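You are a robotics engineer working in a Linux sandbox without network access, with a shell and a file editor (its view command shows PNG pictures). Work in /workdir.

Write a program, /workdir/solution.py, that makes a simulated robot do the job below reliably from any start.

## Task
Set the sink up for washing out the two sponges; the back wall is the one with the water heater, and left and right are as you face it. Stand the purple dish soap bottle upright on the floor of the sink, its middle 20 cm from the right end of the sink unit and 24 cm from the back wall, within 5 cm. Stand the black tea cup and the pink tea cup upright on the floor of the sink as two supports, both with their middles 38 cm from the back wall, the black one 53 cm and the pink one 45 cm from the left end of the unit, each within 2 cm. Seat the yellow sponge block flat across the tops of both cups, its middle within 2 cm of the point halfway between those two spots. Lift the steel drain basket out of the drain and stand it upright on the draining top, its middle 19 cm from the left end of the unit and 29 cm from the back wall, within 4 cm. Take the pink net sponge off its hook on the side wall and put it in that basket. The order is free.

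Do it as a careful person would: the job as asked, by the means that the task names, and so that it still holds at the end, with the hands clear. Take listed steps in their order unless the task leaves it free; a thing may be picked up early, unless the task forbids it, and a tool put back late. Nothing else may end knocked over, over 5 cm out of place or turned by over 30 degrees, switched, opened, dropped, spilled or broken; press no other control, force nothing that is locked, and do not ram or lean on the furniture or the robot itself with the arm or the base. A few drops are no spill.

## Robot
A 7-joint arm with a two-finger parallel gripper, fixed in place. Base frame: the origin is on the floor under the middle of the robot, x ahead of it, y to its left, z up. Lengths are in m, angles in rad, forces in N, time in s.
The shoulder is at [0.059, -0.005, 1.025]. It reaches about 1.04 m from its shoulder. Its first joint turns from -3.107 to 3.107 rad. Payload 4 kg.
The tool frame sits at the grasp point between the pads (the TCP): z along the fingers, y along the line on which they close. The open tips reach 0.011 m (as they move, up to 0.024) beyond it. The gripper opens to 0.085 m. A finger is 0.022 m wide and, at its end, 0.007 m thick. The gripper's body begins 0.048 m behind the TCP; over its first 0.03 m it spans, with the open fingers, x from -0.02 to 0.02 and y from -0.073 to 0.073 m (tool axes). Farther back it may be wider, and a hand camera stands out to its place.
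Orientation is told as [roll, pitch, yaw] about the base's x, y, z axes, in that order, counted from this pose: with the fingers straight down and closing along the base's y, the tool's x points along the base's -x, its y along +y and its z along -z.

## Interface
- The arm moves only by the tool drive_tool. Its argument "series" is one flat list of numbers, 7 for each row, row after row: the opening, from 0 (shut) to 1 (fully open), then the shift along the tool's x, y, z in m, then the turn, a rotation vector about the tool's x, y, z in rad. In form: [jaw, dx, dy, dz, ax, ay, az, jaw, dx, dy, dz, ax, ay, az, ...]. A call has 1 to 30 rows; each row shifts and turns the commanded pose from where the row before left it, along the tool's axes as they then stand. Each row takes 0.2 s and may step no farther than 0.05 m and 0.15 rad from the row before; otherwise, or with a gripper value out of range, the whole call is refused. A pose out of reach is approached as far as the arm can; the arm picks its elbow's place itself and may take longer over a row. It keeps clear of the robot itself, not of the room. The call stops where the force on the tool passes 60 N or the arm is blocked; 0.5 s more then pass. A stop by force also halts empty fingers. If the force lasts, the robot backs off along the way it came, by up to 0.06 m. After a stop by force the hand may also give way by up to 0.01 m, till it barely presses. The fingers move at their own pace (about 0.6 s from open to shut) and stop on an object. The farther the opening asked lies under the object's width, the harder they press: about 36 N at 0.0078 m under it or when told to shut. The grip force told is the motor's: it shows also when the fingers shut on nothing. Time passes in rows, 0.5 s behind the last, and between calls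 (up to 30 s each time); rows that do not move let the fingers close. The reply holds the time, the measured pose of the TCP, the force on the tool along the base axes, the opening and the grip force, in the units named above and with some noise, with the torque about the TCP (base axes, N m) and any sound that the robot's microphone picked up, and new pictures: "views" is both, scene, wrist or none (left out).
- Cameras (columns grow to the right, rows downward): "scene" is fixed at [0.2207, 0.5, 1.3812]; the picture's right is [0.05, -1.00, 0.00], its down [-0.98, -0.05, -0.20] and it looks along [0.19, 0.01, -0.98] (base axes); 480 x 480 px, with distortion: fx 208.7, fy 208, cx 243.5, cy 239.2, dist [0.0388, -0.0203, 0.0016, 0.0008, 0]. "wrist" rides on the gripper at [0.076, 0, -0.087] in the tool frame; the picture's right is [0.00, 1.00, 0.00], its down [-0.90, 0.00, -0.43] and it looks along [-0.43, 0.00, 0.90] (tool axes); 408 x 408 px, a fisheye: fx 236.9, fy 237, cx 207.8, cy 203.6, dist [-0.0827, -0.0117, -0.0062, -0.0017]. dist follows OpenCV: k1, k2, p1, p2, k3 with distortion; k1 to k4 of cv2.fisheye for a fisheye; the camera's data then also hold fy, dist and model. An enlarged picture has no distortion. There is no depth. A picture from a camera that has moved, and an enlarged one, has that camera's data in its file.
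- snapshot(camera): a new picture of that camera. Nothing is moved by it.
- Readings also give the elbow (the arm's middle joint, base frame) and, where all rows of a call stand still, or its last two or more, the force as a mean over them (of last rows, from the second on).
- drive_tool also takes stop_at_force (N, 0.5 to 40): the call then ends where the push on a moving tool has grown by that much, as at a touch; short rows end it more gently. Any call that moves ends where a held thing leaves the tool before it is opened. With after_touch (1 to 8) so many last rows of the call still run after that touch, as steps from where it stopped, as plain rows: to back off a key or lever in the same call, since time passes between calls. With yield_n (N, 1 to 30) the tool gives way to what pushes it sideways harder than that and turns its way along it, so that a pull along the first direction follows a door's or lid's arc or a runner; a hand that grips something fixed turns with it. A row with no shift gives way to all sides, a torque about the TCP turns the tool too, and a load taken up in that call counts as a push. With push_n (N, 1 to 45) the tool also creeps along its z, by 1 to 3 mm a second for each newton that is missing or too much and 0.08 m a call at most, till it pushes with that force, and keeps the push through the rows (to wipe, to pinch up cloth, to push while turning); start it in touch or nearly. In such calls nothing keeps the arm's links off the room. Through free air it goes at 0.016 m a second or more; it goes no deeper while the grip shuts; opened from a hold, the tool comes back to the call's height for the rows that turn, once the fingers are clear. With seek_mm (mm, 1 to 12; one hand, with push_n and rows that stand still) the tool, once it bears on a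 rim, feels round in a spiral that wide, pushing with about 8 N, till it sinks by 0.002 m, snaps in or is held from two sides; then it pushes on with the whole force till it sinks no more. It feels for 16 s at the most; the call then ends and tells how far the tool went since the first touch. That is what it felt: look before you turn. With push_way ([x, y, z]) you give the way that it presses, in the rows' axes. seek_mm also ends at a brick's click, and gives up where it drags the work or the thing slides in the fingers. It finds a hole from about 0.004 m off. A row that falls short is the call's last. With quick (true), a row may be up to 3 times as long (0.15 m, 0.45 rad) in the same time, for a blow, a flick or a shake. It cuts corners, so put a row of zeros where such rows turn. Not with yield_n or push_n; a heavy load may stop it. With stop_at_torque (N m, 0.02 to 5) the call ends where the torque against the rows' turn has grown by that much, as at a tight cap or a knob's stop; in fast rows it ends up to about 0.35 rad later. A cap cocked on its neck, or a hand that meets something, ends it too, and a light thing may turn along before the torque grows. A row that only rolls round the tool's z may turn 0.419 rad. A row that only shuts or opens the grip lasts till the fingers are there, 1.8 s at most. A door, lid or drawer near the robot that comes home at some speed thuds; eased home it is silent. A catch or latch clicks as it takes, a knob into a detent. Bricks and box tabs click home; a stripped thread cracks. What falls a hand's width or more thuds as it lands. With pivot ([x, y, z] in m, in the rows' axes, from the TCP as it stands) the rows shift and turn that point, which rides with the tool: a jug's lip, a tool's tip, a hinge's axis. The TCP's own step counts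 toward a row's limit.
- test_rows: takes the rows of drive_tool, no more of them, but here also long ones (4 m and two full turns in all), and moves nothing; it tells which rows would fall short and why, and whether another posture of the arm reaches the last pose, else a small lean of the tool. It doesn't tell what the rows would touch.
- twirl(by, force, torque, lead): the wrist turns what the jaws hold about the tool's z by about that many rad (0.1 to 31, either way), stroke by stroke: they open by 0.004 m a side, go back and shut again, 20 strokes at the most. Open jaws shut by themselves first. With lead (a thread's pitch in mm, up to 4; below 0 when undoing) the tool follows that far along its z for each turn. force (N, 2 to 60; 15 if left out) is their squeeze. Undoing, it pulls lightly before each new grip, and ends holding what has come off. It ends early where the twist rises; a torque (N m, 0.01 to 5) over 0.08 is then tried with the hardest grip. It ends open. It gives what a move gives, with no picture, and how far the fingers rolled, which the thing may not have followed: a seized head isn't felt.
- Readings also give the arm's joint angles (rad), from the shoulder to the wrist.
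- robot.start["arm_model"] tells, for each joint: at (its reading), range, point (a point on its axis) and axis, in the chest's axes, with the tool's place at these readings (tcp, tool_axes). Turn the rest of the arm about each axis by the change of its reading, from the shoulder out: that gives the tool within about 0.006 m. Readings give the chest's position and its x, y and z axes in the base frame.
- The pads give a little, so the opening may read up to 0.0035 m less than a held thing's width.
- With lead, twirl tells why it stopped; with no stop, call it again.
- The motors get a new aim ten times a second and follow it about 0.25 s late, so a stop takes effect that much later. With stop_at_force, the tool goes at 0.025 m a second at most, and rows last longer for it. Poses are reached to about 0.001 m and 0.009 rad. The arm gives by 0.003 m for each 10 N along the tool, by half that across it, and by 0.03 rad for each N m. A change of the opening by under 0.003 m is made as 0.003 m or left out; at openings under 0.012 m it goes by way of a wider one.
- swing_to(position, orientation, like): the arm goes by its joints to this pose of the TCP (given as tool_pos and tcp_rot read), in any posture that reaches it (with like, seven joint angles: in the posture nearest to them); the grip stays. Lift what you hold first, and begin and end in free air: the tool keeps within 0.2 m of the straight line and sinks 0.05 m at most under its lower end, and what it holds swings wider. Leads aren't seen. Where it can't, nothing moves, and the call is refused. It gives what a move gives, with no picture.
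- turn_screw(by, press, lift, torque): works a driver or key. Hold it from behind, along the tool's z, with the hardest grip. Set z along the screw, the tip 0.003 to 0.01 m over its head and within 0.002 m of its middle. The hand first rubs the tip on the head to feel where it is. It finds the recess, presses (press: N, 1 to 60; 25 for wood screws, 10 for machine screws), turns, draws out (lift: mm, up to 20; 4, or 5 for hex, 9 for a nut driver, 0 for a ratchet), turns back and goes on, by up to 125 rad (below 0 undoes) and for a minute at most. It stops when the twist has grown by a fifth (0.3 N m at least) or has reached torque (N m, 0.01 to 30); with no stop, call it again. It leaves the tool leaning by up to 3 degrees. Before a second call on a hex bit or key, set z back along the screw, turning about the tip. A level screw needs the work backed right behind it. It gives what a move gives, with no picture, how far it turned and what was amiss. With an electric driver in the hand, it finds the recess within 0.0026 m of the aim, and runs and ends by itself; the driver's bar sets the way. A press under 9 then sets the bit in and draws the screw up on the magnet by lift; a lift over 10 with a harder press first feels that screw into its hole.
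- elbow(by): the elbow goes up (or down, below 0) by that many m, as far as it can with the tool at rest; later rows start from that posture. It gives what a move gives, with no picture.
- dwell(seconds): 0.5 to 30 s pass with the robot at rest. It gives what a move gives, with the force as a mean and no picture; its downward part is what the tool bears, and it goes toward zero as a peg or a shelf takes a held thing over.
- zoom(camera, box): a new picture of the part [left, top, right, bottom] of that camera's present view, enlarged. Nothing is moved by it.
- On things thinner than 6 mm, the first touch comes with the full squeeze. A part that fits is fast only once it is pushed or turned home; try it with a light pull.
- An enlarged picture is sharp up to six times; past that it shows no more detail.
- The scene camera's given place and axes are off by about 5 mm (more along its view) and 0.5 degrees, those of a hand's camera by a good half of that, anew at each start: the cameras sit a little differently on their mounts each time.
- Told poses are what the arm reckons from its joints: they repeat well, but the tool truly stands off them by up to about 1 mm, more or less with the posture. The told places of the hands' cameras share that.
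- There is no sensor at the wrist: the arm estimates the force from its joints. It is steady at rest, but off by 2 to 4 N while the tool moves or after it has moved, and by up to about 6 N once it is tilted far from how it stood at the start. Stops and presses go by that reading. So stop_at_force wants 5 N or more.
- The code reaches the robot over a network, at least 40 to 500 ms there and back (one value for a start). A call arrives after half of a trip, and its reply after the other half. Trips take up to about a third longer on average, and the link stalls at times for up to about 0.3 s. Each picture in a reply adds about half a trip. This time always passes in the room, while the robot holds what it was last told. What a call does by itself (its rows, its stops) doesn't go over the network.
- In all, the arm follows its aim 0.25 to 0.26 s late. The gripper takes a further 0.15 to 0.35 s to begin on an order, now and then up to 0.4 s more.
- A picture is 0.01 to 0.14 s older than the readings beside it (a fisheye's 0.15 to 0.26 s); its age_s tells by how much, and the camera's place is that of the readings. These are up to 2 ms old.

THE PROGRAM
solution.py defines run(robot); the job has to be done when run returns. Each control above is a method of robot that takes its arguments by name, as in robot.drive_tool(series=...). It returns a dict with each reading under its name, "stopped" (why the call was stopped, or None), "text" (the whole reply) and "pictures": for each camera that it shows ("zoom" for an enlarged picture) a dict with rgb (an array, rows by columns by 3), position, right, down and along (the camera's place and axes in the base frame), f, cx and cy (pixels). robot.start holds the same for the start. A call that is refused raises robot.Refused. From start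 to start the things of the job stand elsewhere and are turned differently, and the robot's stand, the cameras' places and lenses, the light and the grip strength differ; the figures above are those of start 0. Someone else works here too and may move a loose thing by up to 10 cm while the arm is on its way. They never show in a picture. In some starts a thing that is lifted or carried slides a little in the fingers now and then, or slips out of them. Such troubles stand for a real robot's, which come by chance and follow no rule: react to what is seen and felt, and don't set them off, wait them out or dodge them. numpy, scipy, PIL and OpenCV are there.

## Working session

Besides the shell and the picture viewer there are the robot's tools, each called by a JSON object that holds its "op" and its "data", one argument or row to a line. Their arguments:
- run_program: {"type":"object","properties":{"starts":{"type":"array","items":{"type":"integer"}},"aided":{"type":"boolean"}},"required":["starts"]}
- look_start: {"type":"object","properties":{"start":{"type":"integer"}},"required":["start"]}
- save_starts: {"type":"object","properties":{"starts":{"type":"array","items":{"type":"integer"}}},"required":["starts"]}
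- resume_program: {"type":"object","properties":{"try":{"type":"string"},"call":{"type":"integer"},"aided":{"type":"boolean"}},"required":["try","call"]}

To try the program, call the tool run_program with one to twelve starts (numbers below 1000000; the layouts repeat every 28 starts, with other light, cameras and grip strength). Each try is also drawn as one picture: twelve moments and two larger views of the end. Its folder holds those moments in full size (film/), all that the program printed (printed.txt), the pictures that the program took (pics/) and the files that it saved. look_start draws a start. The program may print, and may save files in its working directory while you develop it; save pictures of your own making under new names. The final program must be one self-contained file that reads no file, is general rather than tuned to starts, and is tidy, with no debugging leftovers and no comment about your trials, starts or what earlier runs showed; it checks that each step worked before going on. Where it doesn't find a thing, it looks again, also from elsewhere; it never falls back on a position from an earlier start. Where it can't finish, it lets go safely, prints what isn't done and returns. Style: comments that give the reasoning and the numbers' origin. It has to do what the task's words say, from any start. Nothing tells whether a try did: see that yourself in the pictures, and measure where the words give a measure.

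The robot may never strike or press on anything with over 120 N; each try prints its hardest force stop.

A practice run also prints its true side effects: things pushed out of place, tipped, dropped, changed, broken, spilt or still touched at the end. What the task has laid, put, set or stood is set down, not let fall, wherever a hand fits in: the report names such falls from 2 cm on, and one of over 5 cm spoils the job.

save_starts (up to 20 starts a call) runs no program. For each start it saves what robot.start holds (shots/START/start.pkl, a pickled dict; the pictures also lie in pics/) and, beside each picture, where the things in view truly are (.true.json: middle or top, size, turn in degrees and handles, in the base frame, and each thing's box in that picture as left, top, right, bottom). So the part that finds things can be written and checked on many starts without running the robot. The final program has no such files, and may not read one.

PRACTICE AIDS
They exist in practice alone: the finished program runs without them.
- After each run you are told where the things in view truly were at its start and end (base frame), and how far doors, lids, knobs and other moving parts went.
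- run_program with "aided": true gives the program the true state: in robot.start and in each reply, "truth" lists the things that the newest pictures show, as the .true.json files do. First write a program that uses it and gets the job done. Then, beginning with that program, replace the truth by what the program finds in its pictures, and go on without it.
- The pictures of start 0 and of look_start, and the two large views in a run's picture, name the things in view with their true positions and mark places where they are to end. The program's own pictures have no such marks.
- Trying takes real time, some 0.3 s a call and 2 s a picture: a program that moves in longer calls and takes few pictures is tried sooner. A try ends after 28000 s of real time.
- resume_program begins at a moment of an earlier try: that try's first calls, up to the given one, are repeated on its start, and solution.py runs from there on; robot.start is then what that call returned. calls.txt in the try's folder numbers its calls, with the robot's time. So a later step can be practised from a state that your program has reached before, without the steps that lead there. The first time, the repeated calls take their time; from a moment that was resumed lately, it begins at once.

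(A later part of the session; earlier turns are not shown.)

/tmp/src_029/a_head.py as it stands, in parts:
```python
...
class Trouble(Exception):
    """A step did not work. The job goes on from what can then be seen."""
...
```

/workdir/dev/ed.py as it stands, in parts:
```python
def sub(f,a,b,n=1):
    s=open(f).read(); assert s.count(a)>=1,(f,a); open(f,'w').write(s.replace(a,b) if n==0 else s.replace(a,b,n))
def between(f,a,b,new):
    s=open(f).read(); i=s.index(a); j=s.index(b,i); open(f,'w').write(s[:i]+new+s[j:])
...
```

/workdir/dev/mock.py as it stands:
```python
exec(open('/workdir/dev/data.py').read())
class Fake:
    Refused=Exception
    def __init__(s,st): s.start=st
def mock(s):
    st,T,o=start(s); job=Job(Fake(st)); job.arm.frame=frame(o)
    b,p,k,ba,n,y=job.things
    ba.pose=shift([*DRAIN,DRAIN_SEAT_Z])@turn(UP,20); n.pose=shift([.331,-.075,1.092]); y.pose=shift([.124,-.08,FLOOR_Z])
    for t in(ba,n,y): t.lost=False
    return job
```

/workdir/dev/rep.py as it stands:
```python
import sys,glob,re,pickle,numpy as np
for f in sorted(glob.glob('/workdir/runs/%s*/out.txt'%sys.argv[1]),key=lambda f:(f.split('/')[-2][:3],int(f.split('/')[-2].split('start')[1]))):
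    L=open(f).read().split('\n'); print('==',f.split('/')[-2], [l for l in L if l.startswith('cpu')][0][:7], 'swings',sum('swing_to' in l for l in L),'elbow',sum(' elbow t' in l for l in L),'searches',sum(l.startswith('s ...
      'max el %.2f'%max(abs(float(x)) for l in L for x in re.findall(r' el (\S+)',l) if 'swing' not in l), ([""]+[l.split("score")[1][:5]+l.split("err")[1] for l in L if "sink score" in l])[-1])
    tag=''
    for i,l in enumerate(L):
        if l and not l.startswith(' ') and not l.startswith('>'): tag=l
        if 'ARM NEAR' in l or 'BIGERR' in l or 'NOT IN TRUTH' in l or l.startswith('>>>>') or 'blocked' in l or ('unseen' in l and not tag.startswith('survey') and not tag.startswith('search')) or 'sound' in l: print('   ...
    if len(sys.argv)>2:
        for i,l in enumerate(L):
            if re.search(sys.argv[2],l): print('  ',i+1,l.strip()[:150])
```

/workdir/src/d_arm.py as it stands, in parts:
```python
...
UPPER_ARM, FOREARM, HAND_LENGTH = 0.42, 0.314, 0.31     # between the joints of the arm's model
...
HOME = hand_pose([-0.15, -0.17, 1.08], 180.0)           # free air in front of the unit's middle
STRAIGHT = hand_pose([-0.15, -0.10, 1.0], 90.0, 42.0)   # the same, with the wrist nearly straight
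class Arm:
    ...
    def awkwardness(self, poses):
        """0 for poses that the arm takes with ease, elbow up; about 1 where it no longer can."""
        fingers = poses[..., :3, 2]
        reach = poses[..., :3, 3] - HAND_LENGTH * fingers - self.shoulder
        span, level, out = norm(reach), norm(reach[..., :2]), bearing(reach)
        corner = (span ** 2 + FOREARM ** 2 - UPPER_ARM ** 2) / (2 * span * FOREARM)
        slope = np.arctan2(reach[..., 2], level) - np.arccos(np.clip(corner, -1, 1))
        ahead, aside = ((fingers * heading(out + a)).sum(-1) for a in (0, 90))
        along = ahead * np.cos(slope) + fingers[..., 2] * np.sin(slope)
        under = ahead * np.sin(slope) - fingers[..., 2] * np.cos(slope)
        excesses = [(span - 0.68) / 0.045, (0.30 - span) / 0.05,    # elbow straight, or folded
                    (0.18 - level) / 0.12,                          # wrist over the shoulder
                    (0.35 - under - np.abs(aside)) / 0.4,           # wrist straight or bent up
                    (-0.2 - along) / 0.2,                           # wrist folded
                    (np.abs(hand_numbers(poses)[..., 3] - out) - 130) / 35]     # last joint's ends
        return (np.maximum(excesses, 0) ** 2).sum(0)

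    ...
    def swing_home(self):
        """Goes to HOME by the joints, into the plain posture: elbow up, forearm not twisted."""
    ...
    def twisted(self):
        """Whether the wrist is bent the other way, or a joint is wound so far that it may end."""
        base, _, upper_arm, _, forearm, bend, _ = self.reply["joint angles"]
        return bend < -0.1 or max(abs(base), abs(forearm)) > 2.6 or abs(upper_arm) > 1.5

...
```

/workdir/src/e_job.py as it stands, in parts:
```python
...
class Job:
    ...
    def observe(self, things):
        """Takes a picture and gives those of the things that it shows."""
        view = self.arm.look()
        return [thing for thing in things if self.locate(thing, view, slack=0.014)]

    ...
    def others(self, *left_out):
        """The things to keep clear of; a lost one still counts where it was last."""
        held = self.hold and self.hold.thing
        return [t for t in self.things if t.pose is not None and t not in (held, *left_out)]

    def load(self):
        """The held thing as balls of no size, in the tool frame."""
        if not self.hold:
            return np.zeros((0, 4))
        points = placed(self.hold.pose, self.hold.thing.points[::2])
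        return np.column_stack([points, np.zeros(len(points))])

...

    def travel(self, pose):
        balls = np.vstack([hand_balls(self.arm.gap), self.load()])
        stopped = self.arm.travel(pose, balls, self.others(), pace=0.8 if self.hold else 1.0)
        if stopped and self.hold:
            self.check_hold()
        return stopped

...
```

```bash
cd /workdir && sed -n 17,66p runs/033_start43/out.txt | sed 's/gap [0-9.]* [0-9.]* F \[[^]]*\]//' | cut -c1-170; echo; sed -n 172,182p runs/033_start46/out.txt | cut -c1-210;  sed -n 14,42p runs/033_start48/out.txt | sed 's/gap [0-9.]* [0-9.]* F \[[^]]*\]//'| cut -c1-170
```

```text
  #8 look 2 survey:
   at soap bottle [-0.501 -0.021  0.8  ] 162.0 tilt 0 scores [0.77] [] err [-6.  4.  0.] 0
   at pink cup [-0.374 -0.079  0.8  ] -15.0 tilt 0 scores [0.72] [0.18 0.14 0.13] err [-4.  3.  0.] 0
   at black cup [-0.527 -0.118  0.8  ] -15.0 tilt 0 scores [0.64] [0.64 0.21 0.13] err [-6.  2.  0.] 0
  #9 drive_tool t=25 [-0.129 -0.102  1.111 74.26  46.182 -0.709]  q [ 0.  -0.3 -0.7  2.1  0.   0.5 -0.3] el 0.11 
  #10 elbow t=27 [-0.129 -0.101  1.11  74.237 46.068 -0.755]  q [ 0.2 -0.3 -0.6  2.1  0.2  0.5 -0.5] el 0.09 
  #11 drive_tool t=30 [-0.023 -0.099  1.131 41.912 56.496 -0.711]  q [-0.3 -0.2 -1.1  2.1  1.   0.7 -1.6] el 0.08 
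  #12 drive_tool t=33 [ 0.09  -0.101  1.15  10.064 68.011 -0.247]  q [ 0.3  0.3 -0.8  1.9  1.4  1.6 -2.2] el -0.08 
  #13 look 3 survey:
   at net sponge [ 0.331 -0.076  1.094] 0.0 tilt 0 scores [0.74] [] err [-5. -1.  2.] -6
move soap bottle
pick soap bottle
  #14 drive_tool t=37 [-0.09  -0.08   1.11  60.665 58.041 -0.398]  q [ 0.2 -0.2 -0.8  2.2  1.2  0.6 -1.7] el 0.06 
  #15 drive_tool t=39 [-0.211 -0.068  1.083 93.718 48.531 -0.686]  q [ 0.9 -0.2 -0.1  2.2  0.5  0.3 -0.6] el 0.00 
  #16 drive_tool t=42 [ -0.319  -0.055   1.046 127.72   44.519   0.136]  q [ 2.7 -0.2  1.6  2.2 -0.4  0.3  0.8] el -0.08 
  #17 drive_tool t=44 [ -0.374  -0.048   1.026 143.853  43.086  -0.138]  q [ 3.1 -0.5  1.8  2.   0.1  0.3  0.5] el -0.15 
  #18 drive_tool t=48 [-0.207 -0.069  1.084 92.887 48.818 -0.726]  q [ 1.1 -0.2  0.1  2.2  0.7  0.3 -0.8] el -0.01 
  #19 elbow t=48 [-0.207 -0.069  1.084 92.836 48.761 -0.812]  q [ 1.1 -0.2  0.1  2.2  0.7  0.3 -0.8] el -0.01 
  #20 drive_tool t=51 [ -0.188  -0.103   1.083 121.719  32.602  -0.612]  q [ 2.1 -0.4  1.1  2.   0.2  0.8  0.3] el -0.14 
  #21 elbow t=52 [ -0.188  -0.103   1.083 121.571  32.488  -0.714]  q [ 1.8 -0.2  1.   2.  -0.1  0.8  0.6] el -0.09 
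  #22 drive_tool t=56 [ -0.15   -0.17    1.08  180.018   0.286   0.115]  q [ 2.6 -0.2  1.7  1.7  0.2  1.4  1.4] el -0.07 
  #23 look 4 pick:soap bottle
   at pink cup [-0.374 -0.079  0.8  ] -15.0 tilt 0 scores [0.38] [0.38 0.22 0.19] err [-4.  3.  0.] 0
   unseen black cup scores [0.] [0.38 0.32 0.32] 
   at drain basket [0.007 0.052 0.549] 21.0 tilt 0 scores [0.5] [0.5  0.17 0.16] err [2. 8. 0.] 0
   at yellow sponge [ 0.128 -0.078  0.64 ] 0.0 tilt 0 scores [0.67] [0.67 0.1 ] err [-1.  5.  0.] -1
  #24 drive_tool t=60 [ -0.308  -0.099   1.037 170.279  22.002  -0.272]  q [ 3.1 -0.6  1.6  1.7  0.4  1.1  0.7] el -0.20 
  #25 drive_tool t=63 [ -0.166  -0.143   1.081 156.277  13.121  -0.169]  q [ 2.6 -0.5  1.4  1.7  0.4  1.3  0.7] el -0.18 
  #26 elbow t=65 [ -0.166  -0.143   1.081 156.379  13.178  -0.281]  q [ 2.5 -0.2  1.7  1.7 -0.   1.3  1.2] el -0.06 
>>>> soap bottle: the arm fell short
search soap bottle
  #27 drive_tool t=69 [-0.15  -0.1    0.999 90.05  41.998  0.093]  q [ 0.9 -0.1  0.1  2.4  0.3  0.1 -0.3] el -0.01 
  #28 swing_to t=75 [ -0.15   -0.17    1.08  179.846   0.229   0.115]  q [ 0.7  0.1 -0.1  1.7  0.   1.4  1.5] el -0.01 
  #29 drive_tool t=79 [ -0.431  -0.092   1.067 135.307  29.966  -0.26 ]  q [ 1.1  0.1 -0.3  1.8 -0.1  0.7  0.3] el -0.02 
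  #30 look 5 search:soap bottle
   at soap bottle [-0.499 -0.021  0.8  ] 161.0 tilt 0 scores [0.67] [0.67 0.4  0.36] err [-4.  4.  0.] -1
move soap bottle
pick soap bottle
  #31 drive_tool t=81 [ -0.437  -0.041   1.002 160.74   39.821  -0.191]  q [ 0.6  0.4 -0.6  1.8 -0.6  0.6  1.3] el -0.08 
close_in soap bottle
  #32 look 6 close_in:soap bottle
   at soap bottle [-0.501 -0.023  0.8  ] 160.0 tilt 0 scores [0.64] [0.57] err [-5.  1.  0.] -2
   at pink cup [-0.374 -0.079  0.8  ] -15.0 tilt 0 scores [0.43] [0.43 0.17 0.17] err [-4.  3.  0.] 0
   at black cup [-0.527 -0.118  0.8  ] -15.0 tilt 0 scores [0.67] [0.67 0.3  0.3 ] err [-6.  2.  0.] 0
  #33 drive_tool t=84 [ -0.467  -0.036   0.968 160.24   40.107   0.238]  q [ 0.7  0.5 -0.6  1.8 -0.6  0.5  1.3] el -0.09 
  #34 look 7 close_in:soap bottle
   at soap bottle [-0.498 -0.023  0.8  ] 160.0 tilt 0 scores [0.68] [0.47] err [-2.  1.  0.] -2
   at black cup [-0.527 -0.118  0.8  ] -15.0 tilt 0 scores [0.69] [0.69 0.24 0.16] err [-6.  2.  0.] 0
  #35 drive_tool t=87 [ -0.491  -0.025   0.932 159.938  40.107  -0.19 ]  q [ 0.8  0.6 -0.6  1.8 -0.5  0.4  1.3] el -0.09 
  #36 look 8 close_in:soap bottle

  #100 look 31 pick:drain basket
lift drain basket
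  #101 drive_tool t=209 [  0.006   0.041   0.704 199.067  -0.293 -20.913] gap 0.0 31.3 F [ 0.6 -1.2  0.9] q [ 0.4  1.  -0.2  1.6 -0.2  0.2  2.4] el -0.05 stopped in row 9: the held thing left the tool; the comm
  #102 drive_tool t=211 [  0.006   0.041   0.704 199.067  -0.293 -20.913] gap 0.0 31.2 F [ 0.4 -1.5  0.9] q [ 0.4  1.  -0.2  1.6 -0.2  0.2  2.4] el -0.05 
  #103 drive_tool t=213 [  0.017   0.01    0.788 199.067  -0.293 -20.913] gap 0.0 31.0 F [0.7 0.1 1.4] q [ 0.3  0.8 -0.2  1.7 -0.1  0.4  2.4] el -0.05 
  #104 drive_tool t=215 [  0.017   0.01    0.789 199.067  -0.293 -20.913] gap 0.0301 0.1 F [0.6 0.  1.3] q [ 0.3  0.8 -0.2  1.7 -0.1  0.4  2.4] el -0.05 
>>>> drain basket: it slipped out of the fingers
search drain basket
  #105 drive_tool t=218 [  0.003  -0.009   0.803 168.219   5.989 -17.013] gap 0.0301 0.0 F [ 0.3 -0.6  2.1] q [ 0.5  0.7  0.   1.8 -0.3  0.4  1.9] el -0.00 
  #106 drive_tool t=220 [ -0.016  -0.024   0.82  137.62   11.384 -12.836] gap 0.0301 0.2 F [0.6 0.5 0.9] q [ 0.7  0.6  0.2  1.8 -0.5  0.4  1.4] el 0.03 
  #107 drive_tool t=223 [ -0.036  -0.036   0.836 106.289  16.788  -8.07 ] gap 0.0301 0.0 F [0.4 0.2 1.9] q [ 1.   0.6  0.4  1.9 -0.6  0.4  1. ] el 0.07 
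   unseen net sponge scores [0.4] [0.37] 
   at yellow sponge [ 0.121 -0.081  0.64 ] 0.0 tilt 0 scores [0.72] [0.17] err [-2.  6.  0.] 0
  #7 drive_tool t=21 [ -0.331  -0.119   1.069 139.743  29.908   0.104]  q [ 1.   0.2 -0.3  1.7 -0.2  0.8  0.5] el -0.02 
  #8 look 2 survey:
   at soap bottle [-0.598  0.046  0.8  ] 4.0 tilt 0 scores [0.48] [] err [-27.  12.   0.] 59 BIGERR
   at pink cup [-0.422 -0.09   0.8  ] 10.0 tilt 0 scores [0.7] [0.26 0.17 0.12] err [-2.  2.  0.] 0
   at black cup [-0.59  -0.099  0.8  ] 6.0 tilt 0 scores [0.63] [0.25 0.17 0.17] err [-4. -0.  0.] 0
  #9 drive_tool t=26 [-0.119 -0.109  1.11  74.765 48.587  0.043]  q [ 0.6 -0.1 -0.7  2.1  0.8  0.6 -1.3] el 0.03 
  #10 drive_tool t=29 [-0.015 -0.105  1.131 42.747 58.614  0.179]  q [ 0.6  0.1 -0.8  2.   1.2  1.2 -2. ] el -0.04 
  #11 drive_tool t=31 [ 0.09  -0.1    1.149  9.906 68.01  -0.137]  q [ 0.7  0.4 -0.6  1.7  1.3  1.7 -2.2] el -0.08 
  #12 look 3 survey:
   at net sponge [ 0.331 -0.082  1.092] 0.0 tilt 0 scores [0.78] [] err [ 1.  2. -0.] -5
move soap bottle
pick soap bottle
  #13 drive_tool t=35 [-0.121 -0.048  1.106 67.459 55.808 -0.72 ]  q [ 0.6  0.2 -0.9  2.   1.3  0.9 -1.8] el -0.05 
  #14 drive_tool t=39 [ -0.315   0.001   1.06  125.832  47.097   0.175]  q [ 0.3  0.6 -1.3  1.8  1.1  0.5 -0.7] el -0.17 
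  #15 elbow t=42 [ -0.316   0.001   1.06  125.808  47.212   0.131]  q [ 0.6  0.4 -0.7  1.8  0.1  0.2  0.2] el -0.07 
  #16 drive_tool t=44 [ -0.417   0.028   1.02  154.815  50.306  -0.125]  q [ 0.5  0.8 -1.   1.5  0.2  0.4  0.6] el -0.16 
  #17 elbow t=48 [ -0.417   0.028   1.02  155.018  50.306  -0.167]  q [ 1.   0.6 -0.2  1.5 -1.   0.6  1.5] el -0.03 
  #18 drive_tool t=50 [ -0.515   0.054   0.981 183.579  55.176   0.192]  q [ 1.   1.  -0.2  0.9 -0.8  1.1  1.6] el -0.04 
      ARM NEAR 0.025 elbow [-0.13 -0.2   1.25] wrist [-0.26  0.07  1.16]
close_in soap bottle
  #19 look 4 close_in:soap bottle
   at soap bottle [-0.574  0.033  0.8  ] -55.0 tilt 0 scores [0.24] [0.54] err [-2. -1.  0.] 0
   unseen pink cup scores [0.] [0.42 0.31 0.27] 
   at black cup [-0.59  -0.099  0.8  ] 6.0 tilt 0 scores [0.6] [0.6  0.28 0.28] err [-4. -0.  0.] 0
  #20 drive_tool t=52 [ -0.515   0.053   0.98  183.524  55.119   0.269]  q [ 1.   1.  -0.2  0.9 -0.8  1.1  1.6] el -0.04 
      ARM NEAR 0.025 elbow [-0.13 -0.2   1.25] wrist [-0.26  0.07  1.16]
  #21 drive_tool t=57 [ -0.536  -0.021   1.002 125.035  40.222   0.238]  q [ 1.8  0.6  0.4  1.4 -0.3  0.4  0. ] el 0.05 
```

```bash
cd /workdir && python - <<'E'
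exec(open('/workdir/dev/ed.py').read())
between(J,'''        if not self.hold:
            self.unwind()''','''    def travel(self, pose):''','''        if self.arm.twisted() and not self.hold:
            self.unwind()
        stopped = self.travel(pose)
        if stopped and self.unwind():
            self.observe([thing for thing in self.others() if not thing.lost])
            stopped = self.travel(pose)
        if stopped:
            raise Trouble(stopped)

    def unwind(self):
        """Brings the arm HOME in its plain posture, and gives whether the way was free."""
        if self.travel(STRAIGHT):
            return False
        with contextlib.suppress(self.robot.Refused):
            self.arm.swing_home()       # only a straight wrist unwinds without a wide swing
        return True

''')
sub(A,'''        excesses = [(span - 0.68)''','''        # With the upper arm upright, a straight wrist makes the first and third joints wind up.
        lean = (level - FOREARM * np.cos(slope)) / UPPER_ARM
        least_bend = 0.35 + np.maximum(0.15 - lean, 0)
        excesses = [(span - 0.68)''')
sub(A,'''                    (0.35 - under - np.abs(aside)) / 0.4,           # wrist straight or bent up''','''                    (least_bend - under - np.abs(aside)) / 0.4,     # wrist straight or bent up''')
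E
grep -n -A26 "def go(self" src/e_job.py; awk 'length>100' src/*.py; python dev/build.py log; cat dev/ed.py; grep -c . dev/mock.py; cat runs/033_start43/printed.txt | head -5; head -3 runs/033_start43/calls.txt
```

```text
165:    def go(self, pose):
166-        """Takes the hand to a pose. If it is stopped, it looks round from HOME and tries again."""
167-        if norm(pose - self.arm.hand).max() < 0.002:
168-            return
169-        if self.arm.twisted() and not self.hold:
170-            self.unwind()
171-        stopped = self.travel(pose)
172-        if stopped and self.unwind():
173-            self.observe([thing for thing in self.others() if not thing.lost])
174-            stopped = self.travel(pose)
175-        if stopped:
176-            raise Trouble(stopped)
177-
178-    def unwind(self):
179-        """Brings the arm HOME in its plain posture, and gives whether the way was free."""
180-        if self.travel(STRAIGHT):
181-            return False
182-        with contextlib.suppress(self.robot.Refused):
183-            self.arm.swing_home()       # only a straight wrist unwinds without a wide swing
184-        return True
185-
186-    def travel(self, pose):
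187-        balls = np.vstack([hand_balls(self.arm.gap), self.load()])
188-        stopped = self.arm.travel(pose, balls, self.others(), pace=0.8 if self.hold else 1.0)
189-        if stopped and self.hold:
190-            self.check_hold()
191-        return stopped
1648 lines
def sub(f,a,b,n=1):
    s=open(f).read(); assert s.count(a)>=1,(f,a); open(f,'w').write(s.replace(a,b) if n==0 else s.replace(a,b,n))
def between(f,a,b,new):
    s=open(f).read(); i=s.index(a); j=s.index(b,i); open(f,'w').write(s[:i]+new+s[j:])
H,V,T,A,J=('/workdir/src/'+n for n in('a_head.py','b_view.py','c_things.py','d_arm.py','e_job.py'))
10
soap bottle: the arm fell short
All is in place.
1 8.8 s swing_to
2 11.8 s drive_tool
3 14.8 s drive_tool
```

{"op": "run_program", "data": {
  "starts": [36,43,50,51],
  "aided": true
}}

```text
start 36: the program ran to its end; ended at 376 s after 176 calls; force stops 0; side effects: none; picture: runs/034_start36/film.png
truly, at the start (base frame, m): dish soap bottle middle [0.15, 0.59, 0.894], turned -76.0 degrees; sink bowl top [0.52, 0.243, 0.64], turned -45.0 degrees; tea cup middle [0.07, 0.537, 0.839], turned -45.0 degrees; tea cup middle [0.206, 0.413, 0.839], turned 66.0 degrees; kitchen sponge middle [0.551, 0.099, 0.655]; drain basket middle [0.556, 0.276, 0.588], turned -25.0 degrees; draining top top [0.162, 0.545, 0.8], turned -45.0 degrees; net sponge middle [0.698, -0.04, 1.163], turned -40.0 degrees; heater outlet lever middle [0.549, 0.303, 0.94], turned to 0.0 degrees (shut 0.0, open 70.0); heater outlet hose middle [0.518, 0.417, 0.988], turned to 0.0 degrees (shut 0.0, open 40.0); heater ignition button middle [0.486, 0.487, 1.093], slid to -0.0 (shut 0.0, open 0.005); cold tap spout middle [0.711, 0.309, 0.922], turned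 to 0.0 degrees (shut 0.0, open 100.0); heater temperature dial middle [0.497, 0.497, 1.093], turned to 100.0 degrees (shut 0.0, open 200.0); heater water valve middle [0.69, 0.434, 1.049], turned to 180.0 degrees (shut 0.0, open 180.0); cold tap handle middle [0.728, 0.396, 1.042], turned to 0.0 degrees (shut 0.0, open 150.0); heater capacity slider middle [0.494, 0.541, 1.018], slid to 0.032 (shut 0.0, open 0.032)
truly, at the end (base frame, m): dish soap bottle middle [0.673, 0.187, 0.734], turned -120.0 degrees; sink bowl top [0.52, 0.243, 0.64], turned -45.0 degrees; tea cup middle [0.395, 0.27, 0.679], turned -52.0 degrees; tea cup middle [0.337, 0.328, 0.679], turned 65.0 degrees; kitchen sponge middle [0.363, 0.303, 0.733]; drain basket middle [0.214, 0.578, 0.838], turned 14.0 degrees; draining top top [0.162, 0.545, 0.8], turned -45.0 degrees; net sponge middle [0.227, 0.545, 0.876], turned 107.0 degrees; heater outlet lever middle [0.549, 0.303, 0.94], turned to 0.0 degrees (shut 0.0, open 70.0); heater outlet hose middle [0.518, 0.417, 0.988], turned to 0.0 degrees (shut 0.0, open 40.0); heater ignition button middle [0.486, 0.487, 1.093], slid to -0.0 (shut 0.0, open 0.005); heater temperature dial middle [0.497, 0.497, 1.093], turned to 100.0 degrees (shut 0.0, open 200.0); heater water valve middle [0.69, 0.434, 1.049], turned to 180.0 degrees (shut 0.0, open 180.0)
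truly, parts that move: heater outlet lever turns from 0 (shut) to 70 (open) degrees: 0 at the start, 0 to 0 on the way, 0 at the end; heater outlet hose turns from 0 (shut) to 40 (open) degrees: 0 at the start, 0 to 0 on the way, 0 at the end; heater ignition button slides from 0 (shut) to 5 (open) mm: -0 at the start, -0 to -0 on the way, -0 at the end; cold tap spout turns from 0 (shut) to 100 (open) degrees: 0 at the start, 0 to 0 on the way, 0 at the end; heater temperature dial turns from 0 (shut) to 200 (open) degrees: 100 at the start, 100 to 100 on the way, 100 at the end; heater water valve turns from 0 (shut) to 180 (open) degrees: 180 at the start, 180 to 180 on the way, 180 at the end; cold tap handle turns from 0 (shut) to 150 (open) degrees: 0 at the start, 0 to 0 on the way, 0 at the end; heater capacity slider slides from 0 (shut) to 32 (open) mm: 32 at the start, 32 to 32 on the way, 32 at the end
All is in place.

start 43: the program ran to its end; ended at 327 s after 176 calls; force stops 0; side effects: none; picture: runs/034_start43/film.png
truly, at the start (base frame, m): dish soap bottle middle [0.156, 0.586, 0.894], turned 116.0 degrees; sink bowl top [0.52, 0.243, 0.64], turned -45.0 degrees; tea cup middle [0.07, 0.537, 0.839], turned -45.0 degrees; tea cup middle [0.203, 0.456, 0.839], turned 98.0 degrees; kitchen sponge middle [0.551, 0.099, 0.655]; drain basket middle [0.556, 0.276, 0.588], turned -25.0 degrees; draining top top [0.162, 0.545, 0.8], turned -45.0 degrees; net sponge middle [0.698, -0.04, 1.163], turned -40.0 degrees; heater outlet lever middle [0.549, 0.303, 0.94], turned to 0.0 degrees (shut 0.0, open 70.0); heater outlet hose middle [0.518, 0.417, 0.988], turned to 0.0 degrees (shut 0.0, open 40.0); cold tap spout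 middle [0.711, 0.309, 0.922], turned to 0.0 degrees (shut 0.0, open 100.0); cold tap handle middle [0.728, 0.396, 1.042], turned to 0.0 degrees (shut 0.0, open 150.0); heater ignition button middle [0.486, 0.487, 1.093], slid to -0.0 (shut 0.0, open 0.005)
truly, at the end (base frame, m): dish soap bottle middle [0.681, 0.186, 0.734], turned 58.0 degrees; sink bowl top [0.52, 0.243, 0.64], turned -45.0 degrees; tea cup middle [0.402, 0.268, 0.679], turned -52.0 degrees; tea cup middle [0.344, 0.324, 0.679], turned 95.0 degrees; kitchen sponge middle [0.368, 0.301, 0.733]; drain basket middle [0.22, 0.573, 0.838], turned 18.0 degrees; draining top top [0.162, 0.545, 0.8], turned -45.0 degrees; net sponge middle [0.236, 0.545, 0.876], turned 105.0 degrees; heater outlet lever middle [0.549, 0.303, 0.94], turned to 0.0 degrees (shut 0.0, open 70.0); heater outlet hose middle [0.518, 0.417, 0.988], turned to 0.0 degrees (shut 0.0, open 40.0); heater ignition button middle [0.486, 0.487, 1.093], slid to -0.0 (shut 0.0, open 0.005); heater temperature dial middle [0.497, 0.497, 1.093], turned to 100.0 degrees (shut 0.0, open 200.0); heater water valve middle [0.69, 0.434, 1.049], turned to 180.0 degrees (shut 0.0, open 180.0); cold tap spout middle [0.711, 0.309, 0.922], turned to 0.0 degrees (shut 0.0, open 100.0)
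truly, parts that move: heater outlet lever turns from 0 (shut) to 70 (open) degrees: 0 at the start, 0 to 0 on the way, 0 at the end; heater outlet hose turns from 0 (shut) to 40 (open) degrees: 0 at the start, 0 to 0 on the way, 0 at the end; cold tap spout turns from 0 (shut) to 100 (open) degrees: 0 at the start, 0 to 0 on the way, 0 at the end; cold tap handle turns from 0 (shut) to 150 (open) degrees: 0 at the start, 0 to 0 on the way, 0 at the end; heater ignition button slides from 0 (shut) to 5 (open) mm: -0 at the start, -0 to -0 on the way, -0 at the end; heater temperature dial turns from 0 (shut) to 200 (open) degrees: 100 at the start, 100 to 100 on the way, 100 at the end; heater battery drawer slides from 0 (shut) to 85 (open) mm: 0 at the start, 0 to 0 on the way, 0 at the end; spare gas cock turns from 0 (shut) to 90 (open) degrees: 0 at the start, 0 to 0 on the way, 0 at the end
All is in place.

start 50: the program ran to its end; ended at 323 s after 175 calls; force stops 0; side effects: none; picture: runs/034_start50/film.png
truly, at the start (base frame, m): dish soap bottle middle [0.179, 0.651, 0.894], turned -100.0 degrees; sink bowl top [0.52, 0.314, 0.64], turned -45.0 degrees; tea cup middle [0.088, 0.575, 0.839], turned -171.0 degrees; tea cup middle [0.177, 0.53, 0.839], turned -45.0 degrees; kitchen sponge middle [0.551, 0.17, 0.655]; drain basket middle [0.556, 0.347, 0.588], turned -25.0 degrees; draining top top [0.162, 0.615, 0.8], turned -45.0 degrees; net sponge middle [0.697, 0.031, 1.163], turned -40.0 degrees; heater ignition button middle [0.486, 0.557, 1.093], slid to -0.0 (shut 0.0, open 0.005); heater temperature dial middle [0.497, 0.568, 1.093], turned to 100.0 degrees (shut 0.0, open 200.0); heater outlet hose middle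 [0.518, 0.488, 0.988], turned to 0.0 degrees (shut 0.0, open 40.0); heater battery drawer middle [0.427, 0.745, 1.076], slid to 0.0 (shut 0.0, open 0.085); spare gas cock middle [0.33, 0.801, 0.897], turned to 0.0 degrees (shut 0.0, open 90.0); heater gas cock middle [0.268, 0.863, 1.007], turned to 90.0 degrees (shut 0.0, open 90.0)
truly, at the end (base frame, m): dish soap bottle middle [0.683, 0.251, 0.734], turned -120.0 degrees; sink bowl top [0.52, 0.314, 0.64], turned -45.0 degrees; tea cup middle [0.404, 0.334, 0.679], turned -177.0 degrees; tea cup middle [0.348, 0.391, 0.679], turned -41.0 degrees; kitchen sponge middle [0.371, 0.367, 0.733]; drain basket middle [0.227, 0.639, 0.838], turned 15.0 degrees; draining top top [0.162, 0.615, 0.8], turned -45.0 degrees; net sponge middle [0.242, 0.609, 0.877], turned 110.0 degrees; heater outlet lever middle [0.549, 0.374, 0.94], turned to 0.0 degrees (shut 0.0, open 70.0); heater outlet hose middle [0.518, 0.488, 0.988], turned to 0.0 degrees (shut 0.0, open 40.0); heater ignition button middle [0.486, 0.557, 1.093], slid to -0.0 (shut 0.0, open 0.005); heater temperature dial middle [0.497, 0.568, 1.093], turned to 100.0 degrees (shut 0.0, open 200.0); heater water valve middle [0.69, 0.505, 1.049], turned to 180.0 degrees (shut 0.0, open 180.0); cold tap spout middle [0.711, 0.38, 0.922], turned to 0.0 degrees (shut 0.0, open 100.0)
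truly, parts that move: heater ignition button slides from 0 (shut) to 5 (open) mm: -0 at the start, -0 to -0 on the way, -0 at the end; heater temperature dial turns from 0 (shut) to 200 (open) degrees: 100 at the start, 100 to 100 on the way, 100 at the end; heater outlet hose turns from 0 (shut) to 40 (open) degrees: 0 at the start, 0 to 0 on the way, 0 at the end; heater battery drawer slides from 0 (shut) to 85 (open) mm: 0 at the start, 0 to 0 on the way, 0 at the end; spare gas cock turns from 0 (shut) to 90 (open) degrees: 0 at the start, 0 to 0 on the way, 0 at the end; heater gas cock turns from 0 (shut) to 90 (open) degrees: 90 at the start, 90 to 90 on the way, 90 at the end; cold tap spout turns from 0 (shut) to 100 (open) degrees: 0 at the start, 0 to 0 on the way, 0 at the end; heater outlet lever turns from 0 (shut) to 70 (open) degrees: 0 at the start, 0 to 0 on the way, 0 at the end
All is in place.

start 51: the program ran to its end; ended at 631 s after 342 calls; force stops 0; side effects: none; picture: runs/034_start51/film.png
truly, at the start (base frame, m): dish soap bottle middle [0.16, 0.721, 0.894], turned -165.0 degrees; sink bowl top [0.485, 0.35, 0.64], turned -45.0 degrees; tea cup middle [0.061, 0.639, 0.839], turned 117.0 degrees; tea cup middle [0.141, 0.566, 0.839], turned -45.0 degrees; kitchen sponge middle [0.516, 0.205, 0.655]; drain basket middle [0.52, 0.382, 0.588], turned -25.0 degrees; draining top top [0.127, 0.651, 0.8], turned -45.0 degrees; net sponge middle [0.662, 0.066, 1.163], turned -40.0 degrees; heater outlet hose middle [0.483, 0.523, 0.988], turned to 0.0 degrees (shut 0.0, open 40.0); heater ignition button middle [0.451, 0.593, 1.093], slid to -0.0 (shut 0.0, open 0.005); heater outlet lever middle [0.513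, 0.409, 0.94], turned to 0.0 degrees (shut 0.0, open 70.0); heater temperature dial middle [0.462, 0.604, 1.093], turned to 100.0 degrees (shut 0.0, open 200.0); heater capacity slider middle [0.459, 0.647, 1.018], slid to 0.032 (shut 0.0, open 0.032); heater battery drawer middle [0.392, 0.781, 1.076], slid to 0.0 (shut 0.0, open 0.085); spare gas cock middle [0.295, 0.836, 0.897], turned to 0.0 degrees (shut 0.0, open 90.0)
truly, at the end (base frame, m): dish soap bottle middle [0.639, 0.293, 0.734], turned 149.0 degrees; sink bowl top [0.485, 0.35, 0.64], turned -45.0 degrees; tea cup middle [0.358, 0.378, 0.679], turned 125.0 degrees; tea cup middle [0.3, 0.437, 0.679], turned -48.0 degrees; kitchen sponge middle [0.329, 0.406, 0.733]; drain basket middle [0.182, 0.685, 0.838], turned 14.0 degrees; draining top top [0.127, 0.651, 0.8], turned -45.0 degrees; net sponge middle [0.19, 0.649, 0.876], turned 104.0 degrees; heater outlet lever middle [0.513, 0.409, 0.94], turned to 0.0 degrees (shut 0.0, open 70.0); heater outlet hose middle [0.483, 0.523, 0.988], turned to 0.0 degrees (shut 0.0, open 40.0); heater ignition button middle [0.451, 0.593, 1.093], slid to -0.0 (shut 0.0, open 0.005); heater temperature dial middle [0.462, 0.604, 1.093], turned to 100.0 degrees (shut 0.0, open 200.0); heater water valve middle [0.655, 0.54, 1.049], turned to 180.0 degrees (shut 0.0, open 180.0)
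truly, parts that move: heater outlet hose turns from 0 (shut) to 40 (open) degrees: 0 at the start, 0 to 0 on the way, 0 at the end; heater ignition button slides from 0 (shut) to 5 (open) mm: -0 at the start, -0 to -0 on the way, -0 at the end; heater outlet lever turns from 0 (shut) to 70 (open) degrees: 0 at the start, 0 to 0 on the way, 0 at the end; heater temperature dial turns from 0 (shut) to 200 (open) degrees: 100 at the start, 100 to 100 on the way, 100 at the end; heater capacity slider slides from 0 (shut) to 32 (open) mm: 32 at the start, 32 to 32 on the way, 32 at the end; heater battery drawer slides from 0 (shut) to 85 (open) mm: 0 at the start, 0 to 0 on the way, 0 at the end; spare gas cock turns from 0 (shut) to 90 (open) degrees: 0 at the start, 0 to 0 on the way, 0 at the end; heater water valve turns from 0 (shut) to 180 (open) degrees: 180 at the start, 180 to 180 on the way, 180 at the end
net sponge: the arm fell short
All is in place.
```

```bash
cd /workdir && python dev/rep.py 034 | grep -v "unseen black cup" | cut -c1-170 | head -30; n=$(grep -n "^move net" runs/034_start51/out.txt | head -1 | cut -d: -f1); tail -n +$n runs/034_start51/out.txt | sed 's/F \[[^]]*\]//; s/drive_tool/d/' | grep -v "unseen\|   at " | cut -c1-150 | head -75
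```

```text
== 034_start36 cpu 19. swings 1 elbow 9 searches 0 close_ins 6 max el 0.12  0.73 [-6.  2.]
   303 survey  | >>>> All is in place.
== 034_start43 cpu 19. swings 1 elbow 7 searches 0 close_ins 6 max el 0.12  0.68 [1. 6.]
   45 close_in soap bottle | unseen pink cup scores [0.] [0.32 0.32 0.18]
   305 survey  | >>>> All is in place.
== 034_start50 cpu 19. swings 1 elbow 8 searches 0 close_ins 6 max el 0.19  0.73 [7. 5.]
   302 survey  | >>>> All is in place.
== 034_start51 cpu 23. swings 3 elbow 72 searches 1 close_ins 6 max el 0.30  0.75 [-5.  1.]
   43 close_in soap bottle | unseen pink cup scores [0.] [0.3  0.2  0.18]
   221 pick net sponge | >>>> net sponge: the arm fell short
   483 survey  | >>>> All is in place.
move net sponge
pick net sponge
  #121 d t=243 [ -0.327  -0.033   0.978 189.98   13.667 -14.336] gap 0.0851 0.0  q [ 1.5  0.5  0.5  1.5  2.6 -1.  -1.4] el 0.06 
  #122 d t=246 [ -0.241  -0.065   0.988 139.301  26.728  -7.593] gap 0.0851 0.1  q [ 1.6  0.3  0.7  1.9  2.5 -0.7 -2.1] el 0.07 
  #123 d t=249 [ -0.198  -0.082   0.995 114.469  34.132  -4.482] gap 0.0851 0.1  q [ 1.6  0.2  0.5  2.1  2.9 -0.3 -2.8] el 0.03 
  #124 d t=251 [ -0.182  -0.086   0.997 107.5    35.837  -3.524] gap 0.0851 0.2  q [ 1.6  0.1  0.6  2.1  3.1 -0.3 -3.1] el 0.03 
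  #125 d t=254 [ -0.251  -0.061   0.987 146.9    25.081  -8.523] gap 0.0851 0.1  q [ 1.4  0.3  0.4  1.8  2.6 -0.7 -2.1] el 0.04 
  #126 elbow t=255 [ -0.252  -0.061   0.987 146.9    25.081  -8.523] gap 0.0851 0.2  q [ 1.4  0.3  0.4  1.8  2.6 -0.7 -2.1] el 0.04 
  #127 d t=258 [ -0.151  -0.064   1.037 117.838  31.888  -6.922] gap 0.0851 0.0  q [ 1.5  0.1  0.6  1.9  2.9 -0.5 -2.6] el 0.03 
  #128 d t=261 [-0.053 -0.067  1.083 88.05  39.253 -5.046] gap 0.0851 0.1  q [ 2.5  0.2  1.8  2.   2.9 -0.5 -2.9] el 0.10 
  #129 elbow t=262 [-0.053 -0.067  1.083 88.124 39.255 -5.142] gap 0.0851 0.0  q [ 2.5  0.2  1.8  2.   2.9 -0.5 -2.9] el 0.10 
  #130 d t=263 [-0.033 -0.067  1.094 82.473 40.283 -4.897] gap 0.0851 0.0  q [ 2.5  0.2  1.9  2.   2.9 -0.5 -3. ] el 0.10 
  #131 d t=266 [ -0.112  -0.065   1.055 105.35   35.089  -6.246] gap 0.0851 0.0  q [ 2.1  0.1  1.3  2.   2.9 -0.5 -2.8] el 0.05 
  #132 elbow t=267 [ -0.112  -0.065   1.055 105.368  35.088  -6.196] gap 0.0851 0.0  q [ 2.1  0.1  1.3  2.   2.9 -0.5 -2.8] el 0.05 
  #133 d t=268 [-0.14  -0.091  1.015 93.954 39.714 -1.769] gap 0.0851 0.0  q [ 2.4  0.2  1.5  2.2  2.8 -0.3 -3. ] el 0.08 
  #134 d t=270 [ -0.112  -0.065   1.056 105.154  35.369  -5.932] gap 0.0851 0.1  q [ 2.2  0.1  1.4  2.   2.9 -0.5 -2.7] el 0.05 
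  #135 elbow t=271 [ -0.111  -0.064   1.056 105.633  35.371  -6.031] gap 0.0851 0.0  q [ 2.1  0.1  1.3  2.   2.9 -0.5 -2.7] el 0.05 
>>>> net sponge: the arm fell short
search net sponge
  #136 d t=273 [-0.14  -0.09   1.015 93.677 40.001 -1.859] gap 0.0851 0.0  q [ 2.4  0.2  1.5  2.2  2.9 -0.2 -3.1] el 0.08 
  #137 d t=274 [ -0.112  -0.064   1.057 105.773  35.255  -5.987] gap 0.0851 0.1  q [ 2.1  0.1  1.3  2.   2.9 -0.5 -2.7] el 0.05 
  #138 elbow t=275 [ -0.112  -0.065   1.056 105.773  35.255  -5.987] gap 0.0851 0.1  q [ 2.1  0.1  1.3  2.   2.9 -0.5 -2.7] el 0.05 
  #139 d t=278 [-0.004 -0.106  1.123 84.007 42.968 -4.338] gap 0.0851 0.1  q [ 2.8  0.3  2.4  2.   2.7 -0.6 -2.7] el 0.13 
  #140 elbow t=279 [-0.004 -0.106  1.123 84.106 42.854 -4.39 ] gap 0.0851 0.2  q [ 3.   0.3  2.5  2.   2.8 -0.6 -2.8] el 0.10 
  #141 d t=281 [ 0.102 -0.149  1.19  63.44  50.847 -2.609] gap 0.0851 0.1  q [ 2.9  0.4  2.7  2.   2.9 -0.6 -2.9] el 0.14 
  #142 elbow t=282 [ 0.102 -0.149  1.19  63.443 50.849 -2.692] gap 0.0851 0.0  q [ 2.9  0.4  2.7  2.   2.9 -0.6 -2.9] el 0.14 
  #143 d t=283 [ 0.158 -0.173  1.223 52.858 55.295 -0.996] gap 0.0851 0.0  q [ 2.9  0.4  2.8  2.   2.9 -0.6 -3.1] el 0.13 
  #144 d t=284 [ 0.157 -0.172  1.223 52.908 55.411 -1.146] gap 0.0851 0.1  q [ 2.9  0.4  2.8  2.   2.9 -0.6 -3.1] el 0.14 
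  #145 elbow t=285 [ 0.157 -0.172  1.222 52.908 55.411 -1.146] gap 0.0851 0.1  q [ 2.9  0.4  2.8  2.   2.9 -0.6 -3.1] el 0.14 
  #146 elbow t=286 [ 0.157 -0.172  1.222 52.908 55.411 -1.146] gap 0.0851 0.0  q [ 2.9  0.4  2.8  2.   2.9 -0.6 -3.1] el 0.14 
  #147 d t=287 [ 0.157 -0.172  1.222 52.908 55.411 -1.146] gap 0.0851 0.1  q [ 2.9  0.4  2.8  2.   2.9 -0.6 -3.1] el 0.14 
  #148 d t=288 [ 0.157 -0.172  1.222 52.908 55.411 -1.146] gap 0.0851 0.1  q [ 2.9  0.4  2.8  2.   2.9 -0.6 -3.1] el 0.14 
  #149 elbow t=289 [ 0.157 -0.172  1.222 52.908 55.411 -1.146] gap 0.0851 0.0  q [ 2.9  0.4  2.8  2.   2.9 -0.6 -3.1] el 0.14 
  #150 elbow t=290 [ 0.157 -0.172  1.222 52.908 55.411 -1.146] gap 0.0851 0.0  q [ 2.9  0.4  2.8  2.   2.9 -0.6 -3.1] el 0.14 
  #151 d t=291 [ 0.157 -0.172  1.222 52.908 55.411 -1.146] gap 0.0851 0.1  q [ 2.9  0.4  2.8  2.   2.9 -0.6 -3.1] el 0.14 
  #152 d t=292 [ 0.157 -0.172  1.222 52.908 55.411 -1.146] gap 0.0851 0.0  q [ 2.9  0.4  2.8  2.   2.9 -0.6 -3.1] el 0.14 
  #153 elbow t=293 [ 0.157 -0.172  1.222 52.908 55.411 -1.146] gap 0.0851 0.1  q [ 2.9  0.4  2.8  2.   2.9 -0.6 -3.1] el 0.14 
  #154 elbow t=294 [ 0.157 -0.172  1.222 52.908 55.411 -1.146] gap 0.0851 0.1  q [ 2.9  0.4  2.8  2.   2.9 -0.6 -3.1] el 0.14 
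  #155 d t=295 [ 0.157 -0.172  1.222 52.908 55.411 -1.146] gap 0.0851 0.0  q [ 2.9  0.4  2.8  2.   2.9 -0.6 -3.1] el 0.14 
  #156 d t=296 [ 0.157 -0.172  1.222 52.908 55.411 -1.146] gap 0.0851 0.0  q [ 2.9  0.4  2.8  2.   2.9 -0.6 -3.1] el 0.14 
  #157 elbow t=297 [ 0.157 -0.172  1.222 52.908 55.411 -1.146] gap 0.0851 0.2  q [ 2.9  0.4  2.8  2.   2.9 -0.6 -3.1] el 0.14 
  #158 elbow t=298 [ 0.157 -0.172  1.222 52.908 55.411 -1.146] gap 0.0851 0.2  q [ 2.9  0.4  2.8  2.   2.9 -0.6 -3.1] el 0.14 
  #159 d t=298 [ 0.157 -0.172  1.222 52.908 55.411 -1.146] gap 0.0851 0.1  q [ 2.9  0.4  2.8  2.   2.9 -0.6 -3.1] el 0.14 
  #160 d t=299 [ 0.157 -0.172  1.222 52.908 55.411 -1.146] gap 0.0851 0.1  q [ 2.9  0.4  2.8  2.   2.9 -0.6 -3.1] el 0.14 
  #161 elbow t=300 [ 0.157 -0.172  1.222 52.908 55.411 -1.146] gap 0.0851 0.0  q [ 2.9  0.4  2.8  2.   2.9 -0.6 -3.1] el 0.14 
  #162 elbow t=301 [ 0.157 -0.172  1.222 52.908 55.411 -1.146] gap 0.0851 0.0  q [ 2.9  0.4  2.8  2.   2.9 -0.6 -3.1] el 0.14 
  #163 d t=302 [ 0.157 -0.172  1.222 52.908 55.411 -1.146] gap 0.0851 0.0  q [ 2.9  0.4  2.8  2.   2.9 -0.6 -3.1] el 0.14 
  #164 d t=303 [ 0.157 -0.172  1.222 52.908 55.411 -1.146] gap 0.0851 0.1  q [ 2.9  0.4  2.8  2.   2.9 -0.6 -3.1] el 0.14 
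  #165 elbow t=304 [ 0.157 -0.172  1.222 52.908 55.411 -1.146] gap 0.0851 0.2  q [ 2.9  0.4  2.8  2.   2.9 -0.6 -3.1] el 0.14 
  #166 elbow t=305 [ 0.157 -0.172  1.222 52.908 55.411 -1.146] gap 0.0851 0.1  q [ 2.9  0.4  2.8  2.   2.9 -0.6 -3.1] el 0.14 
  #167 d t=307 [ 0.051 -0.186  1.13  70.414 39.022 -1.252] gap 0.0851 0.0  q [ 2.9  0.4  2.7  2.1  2.7 -0.8 -2.7] el 0.15 
  #168 elbow t=309 [ 0.05  -0.187  1.13  70.873 39.022 -1.252] gap 0.0851 0.1  q [ 3.   0.4  2.8  2.1  2.8 -0.8 -2.8] el 0.12 
  #169 d t=311 [-0.05  -0.21   1.04  90.022 26.986 -0.   ] gap 0.0851 0.1  q [ 2.9  0.4  2.5  2.2  2.6 -0.8 -2.5] el 0.15 
  #170 elbow t=312 [-0.05  -0.21   1.04  89.934 26.986  0.106] gap 0.0851 0.0  q [ 3.   0.3  2.6  2.2  2.7 -0.8 -2.6] el 0.13 
  #171 look 32 search:net sponge
  #172 elbow t=313 [-0.05  -0.21   1.04  89.934 26.986  0.106] gap 0.0851 0.1  q [ 3.   0.3  2.6  2.2  2.7 -0.8 -2.6] el 0.13 
  #173 d t=315 [-0.139 -0.11   1.004 89.516 39.993 -0.238] gap 0.0851 0.1  q [ 2.6  0.2  1.6  2.3  2.8 -0.2 -3. ] el 0.10 
  #174 d t=319 [ 0.051 -0.186  1.13  70.594 39.307 -0.816] gap 0.0851 0.1  q [ 2.9  0.4  2.7  2.1  2.7 -0.8 -2.7] el 0.15 
  #175 elbow t=320 [ 0.051 -0.186  1.13  70.668 39.307 -0.912] gap 0.0851 0.2  q [ 3.1  0.4  2.8  2.1  2.8 -0.8 -2.8] el 0.12 
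  #176 elbow t=321 [ 0.051 -0.186  1.13  70.668 39.307 -0.912] gap 0.0851 0.0  q [ 3.1  0.4  2.8  2.1  2.8 -0.8 -2.8] el 0.12 
  #177 d t=325 [ -0.287  -0.127   1.077 132.227  30.825  -0.258] gap 0.0851 0.1  q [ 2.4  0.2  1.4  1.8  2.6 -0.8 -2.4] el 0.07 
  #178 d t=326 [ -0.287  -0.127   1.076 132.243  30.883  -0.207] gap 0.0851 0.1  q [ 2.4  0.2  1.4  1.8  2.6 -0.8 -2.4] el 0.07 
  #179 elbow t=327 [ -0.287  -0.127   1.076 132.227  30.883  -0.258] gap 0.0851 0.0  q [ 2.4  0.2  1.4  1.8  2.6 -0.8 -2.4] el 0.07 
  #180 d t=329 [ -0.196  -0.109   1.025 102.334  38.045  -0.438] gap 0.0851 0.1  q [ 2.6  0.2  1.7  2.2  2.6 -0.4 -2.7] el 0.10 
  #181 d t=332 [ -0.284  -0.126   1.075 131.253  30.825  -0.258] gap 0.0851 0.0  q [ 2.4  0.2  1.4  1.9  2.6 -0.8 -2.4] el 0.08 
  #182 elbow t=332 [ -0.284  -0.126   1.075 131.253  30.825  -0.258] gap 0.0851 0.0  q [ 2.4  0.2  1.4  1.9  2.6 -0.8 -2.4] el 0.08 
  #183 d t=335 [-0.178 -0.105  1.015 97.2   39.305 -0.096] gap 0.0851 0.0  q [ 2.6  0.2  1.6  2.2  2.7 -0.3 -2.9] el 0.09 
  #184 d t=337 [ -0.284  -0.126   1.076 131.281  30.998  -0.722] gap 0.0851 0.2  q [ 2.4  0.2  1.4  1.9  2.6 -0.8 -2.4] el 0.07 
  #185 elbow t=338 [ -0.284  -0.126   1.075 131.256  30.998  -0.619] gap 0.0851 0.1  q [ 2.4  0.2  1.4  1.9  2.6 -0.8 -2.4] el 0.07 
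  #186 d t=341 [ -0.199  -0.12    1.092 103.51   39.42   -0.48 ] gap 0.0851 0.0  q [ 3.   0.3  2.1  2.   2.6 -0.6 -2.7] el 0.13 
  #187 d t=343 [ -0.284  -0.125   1.075 131.331  30.711  -0.569] gap 0.0851 0.0  q [ 2.4  0.2  1.4  1.8  2.6 -0.8 -2.4] el 0.08 
  #188 elbow t=344 [ -0.283  -0.125   1.075 131.331  30.711  -0.569] gap 0.0851 0.1  q [ 2.4  0.2  1.4  1.8  2.6 -0.8 -2.4] el 0.08 
  #189 d t=346 [ -0.204  -0.111   1.031 105.01   37.301  -0.783] gap 0.0851 0.2  q [ 2.6  0.2  1.7  2.1  2.6 -0.4 -2.7] el 0.10 
  #190 d t=349 [ -0.281  -0.125   1.074 130.19   30.768  -0.362] gap 0.0851 0.1  q [ 2.4  0.2  1.4  1.9  2.6 -0.8 -2.4] el 0.07 
  #191 elbow t=350 [ -0.281  -0.125   1.074 130.164  30.825  -0.258] gap 0.0851 0.1  q [ 2.4  0.2  1.4  1.9  2.6 -0.8 -2.4] el 0.08 
```

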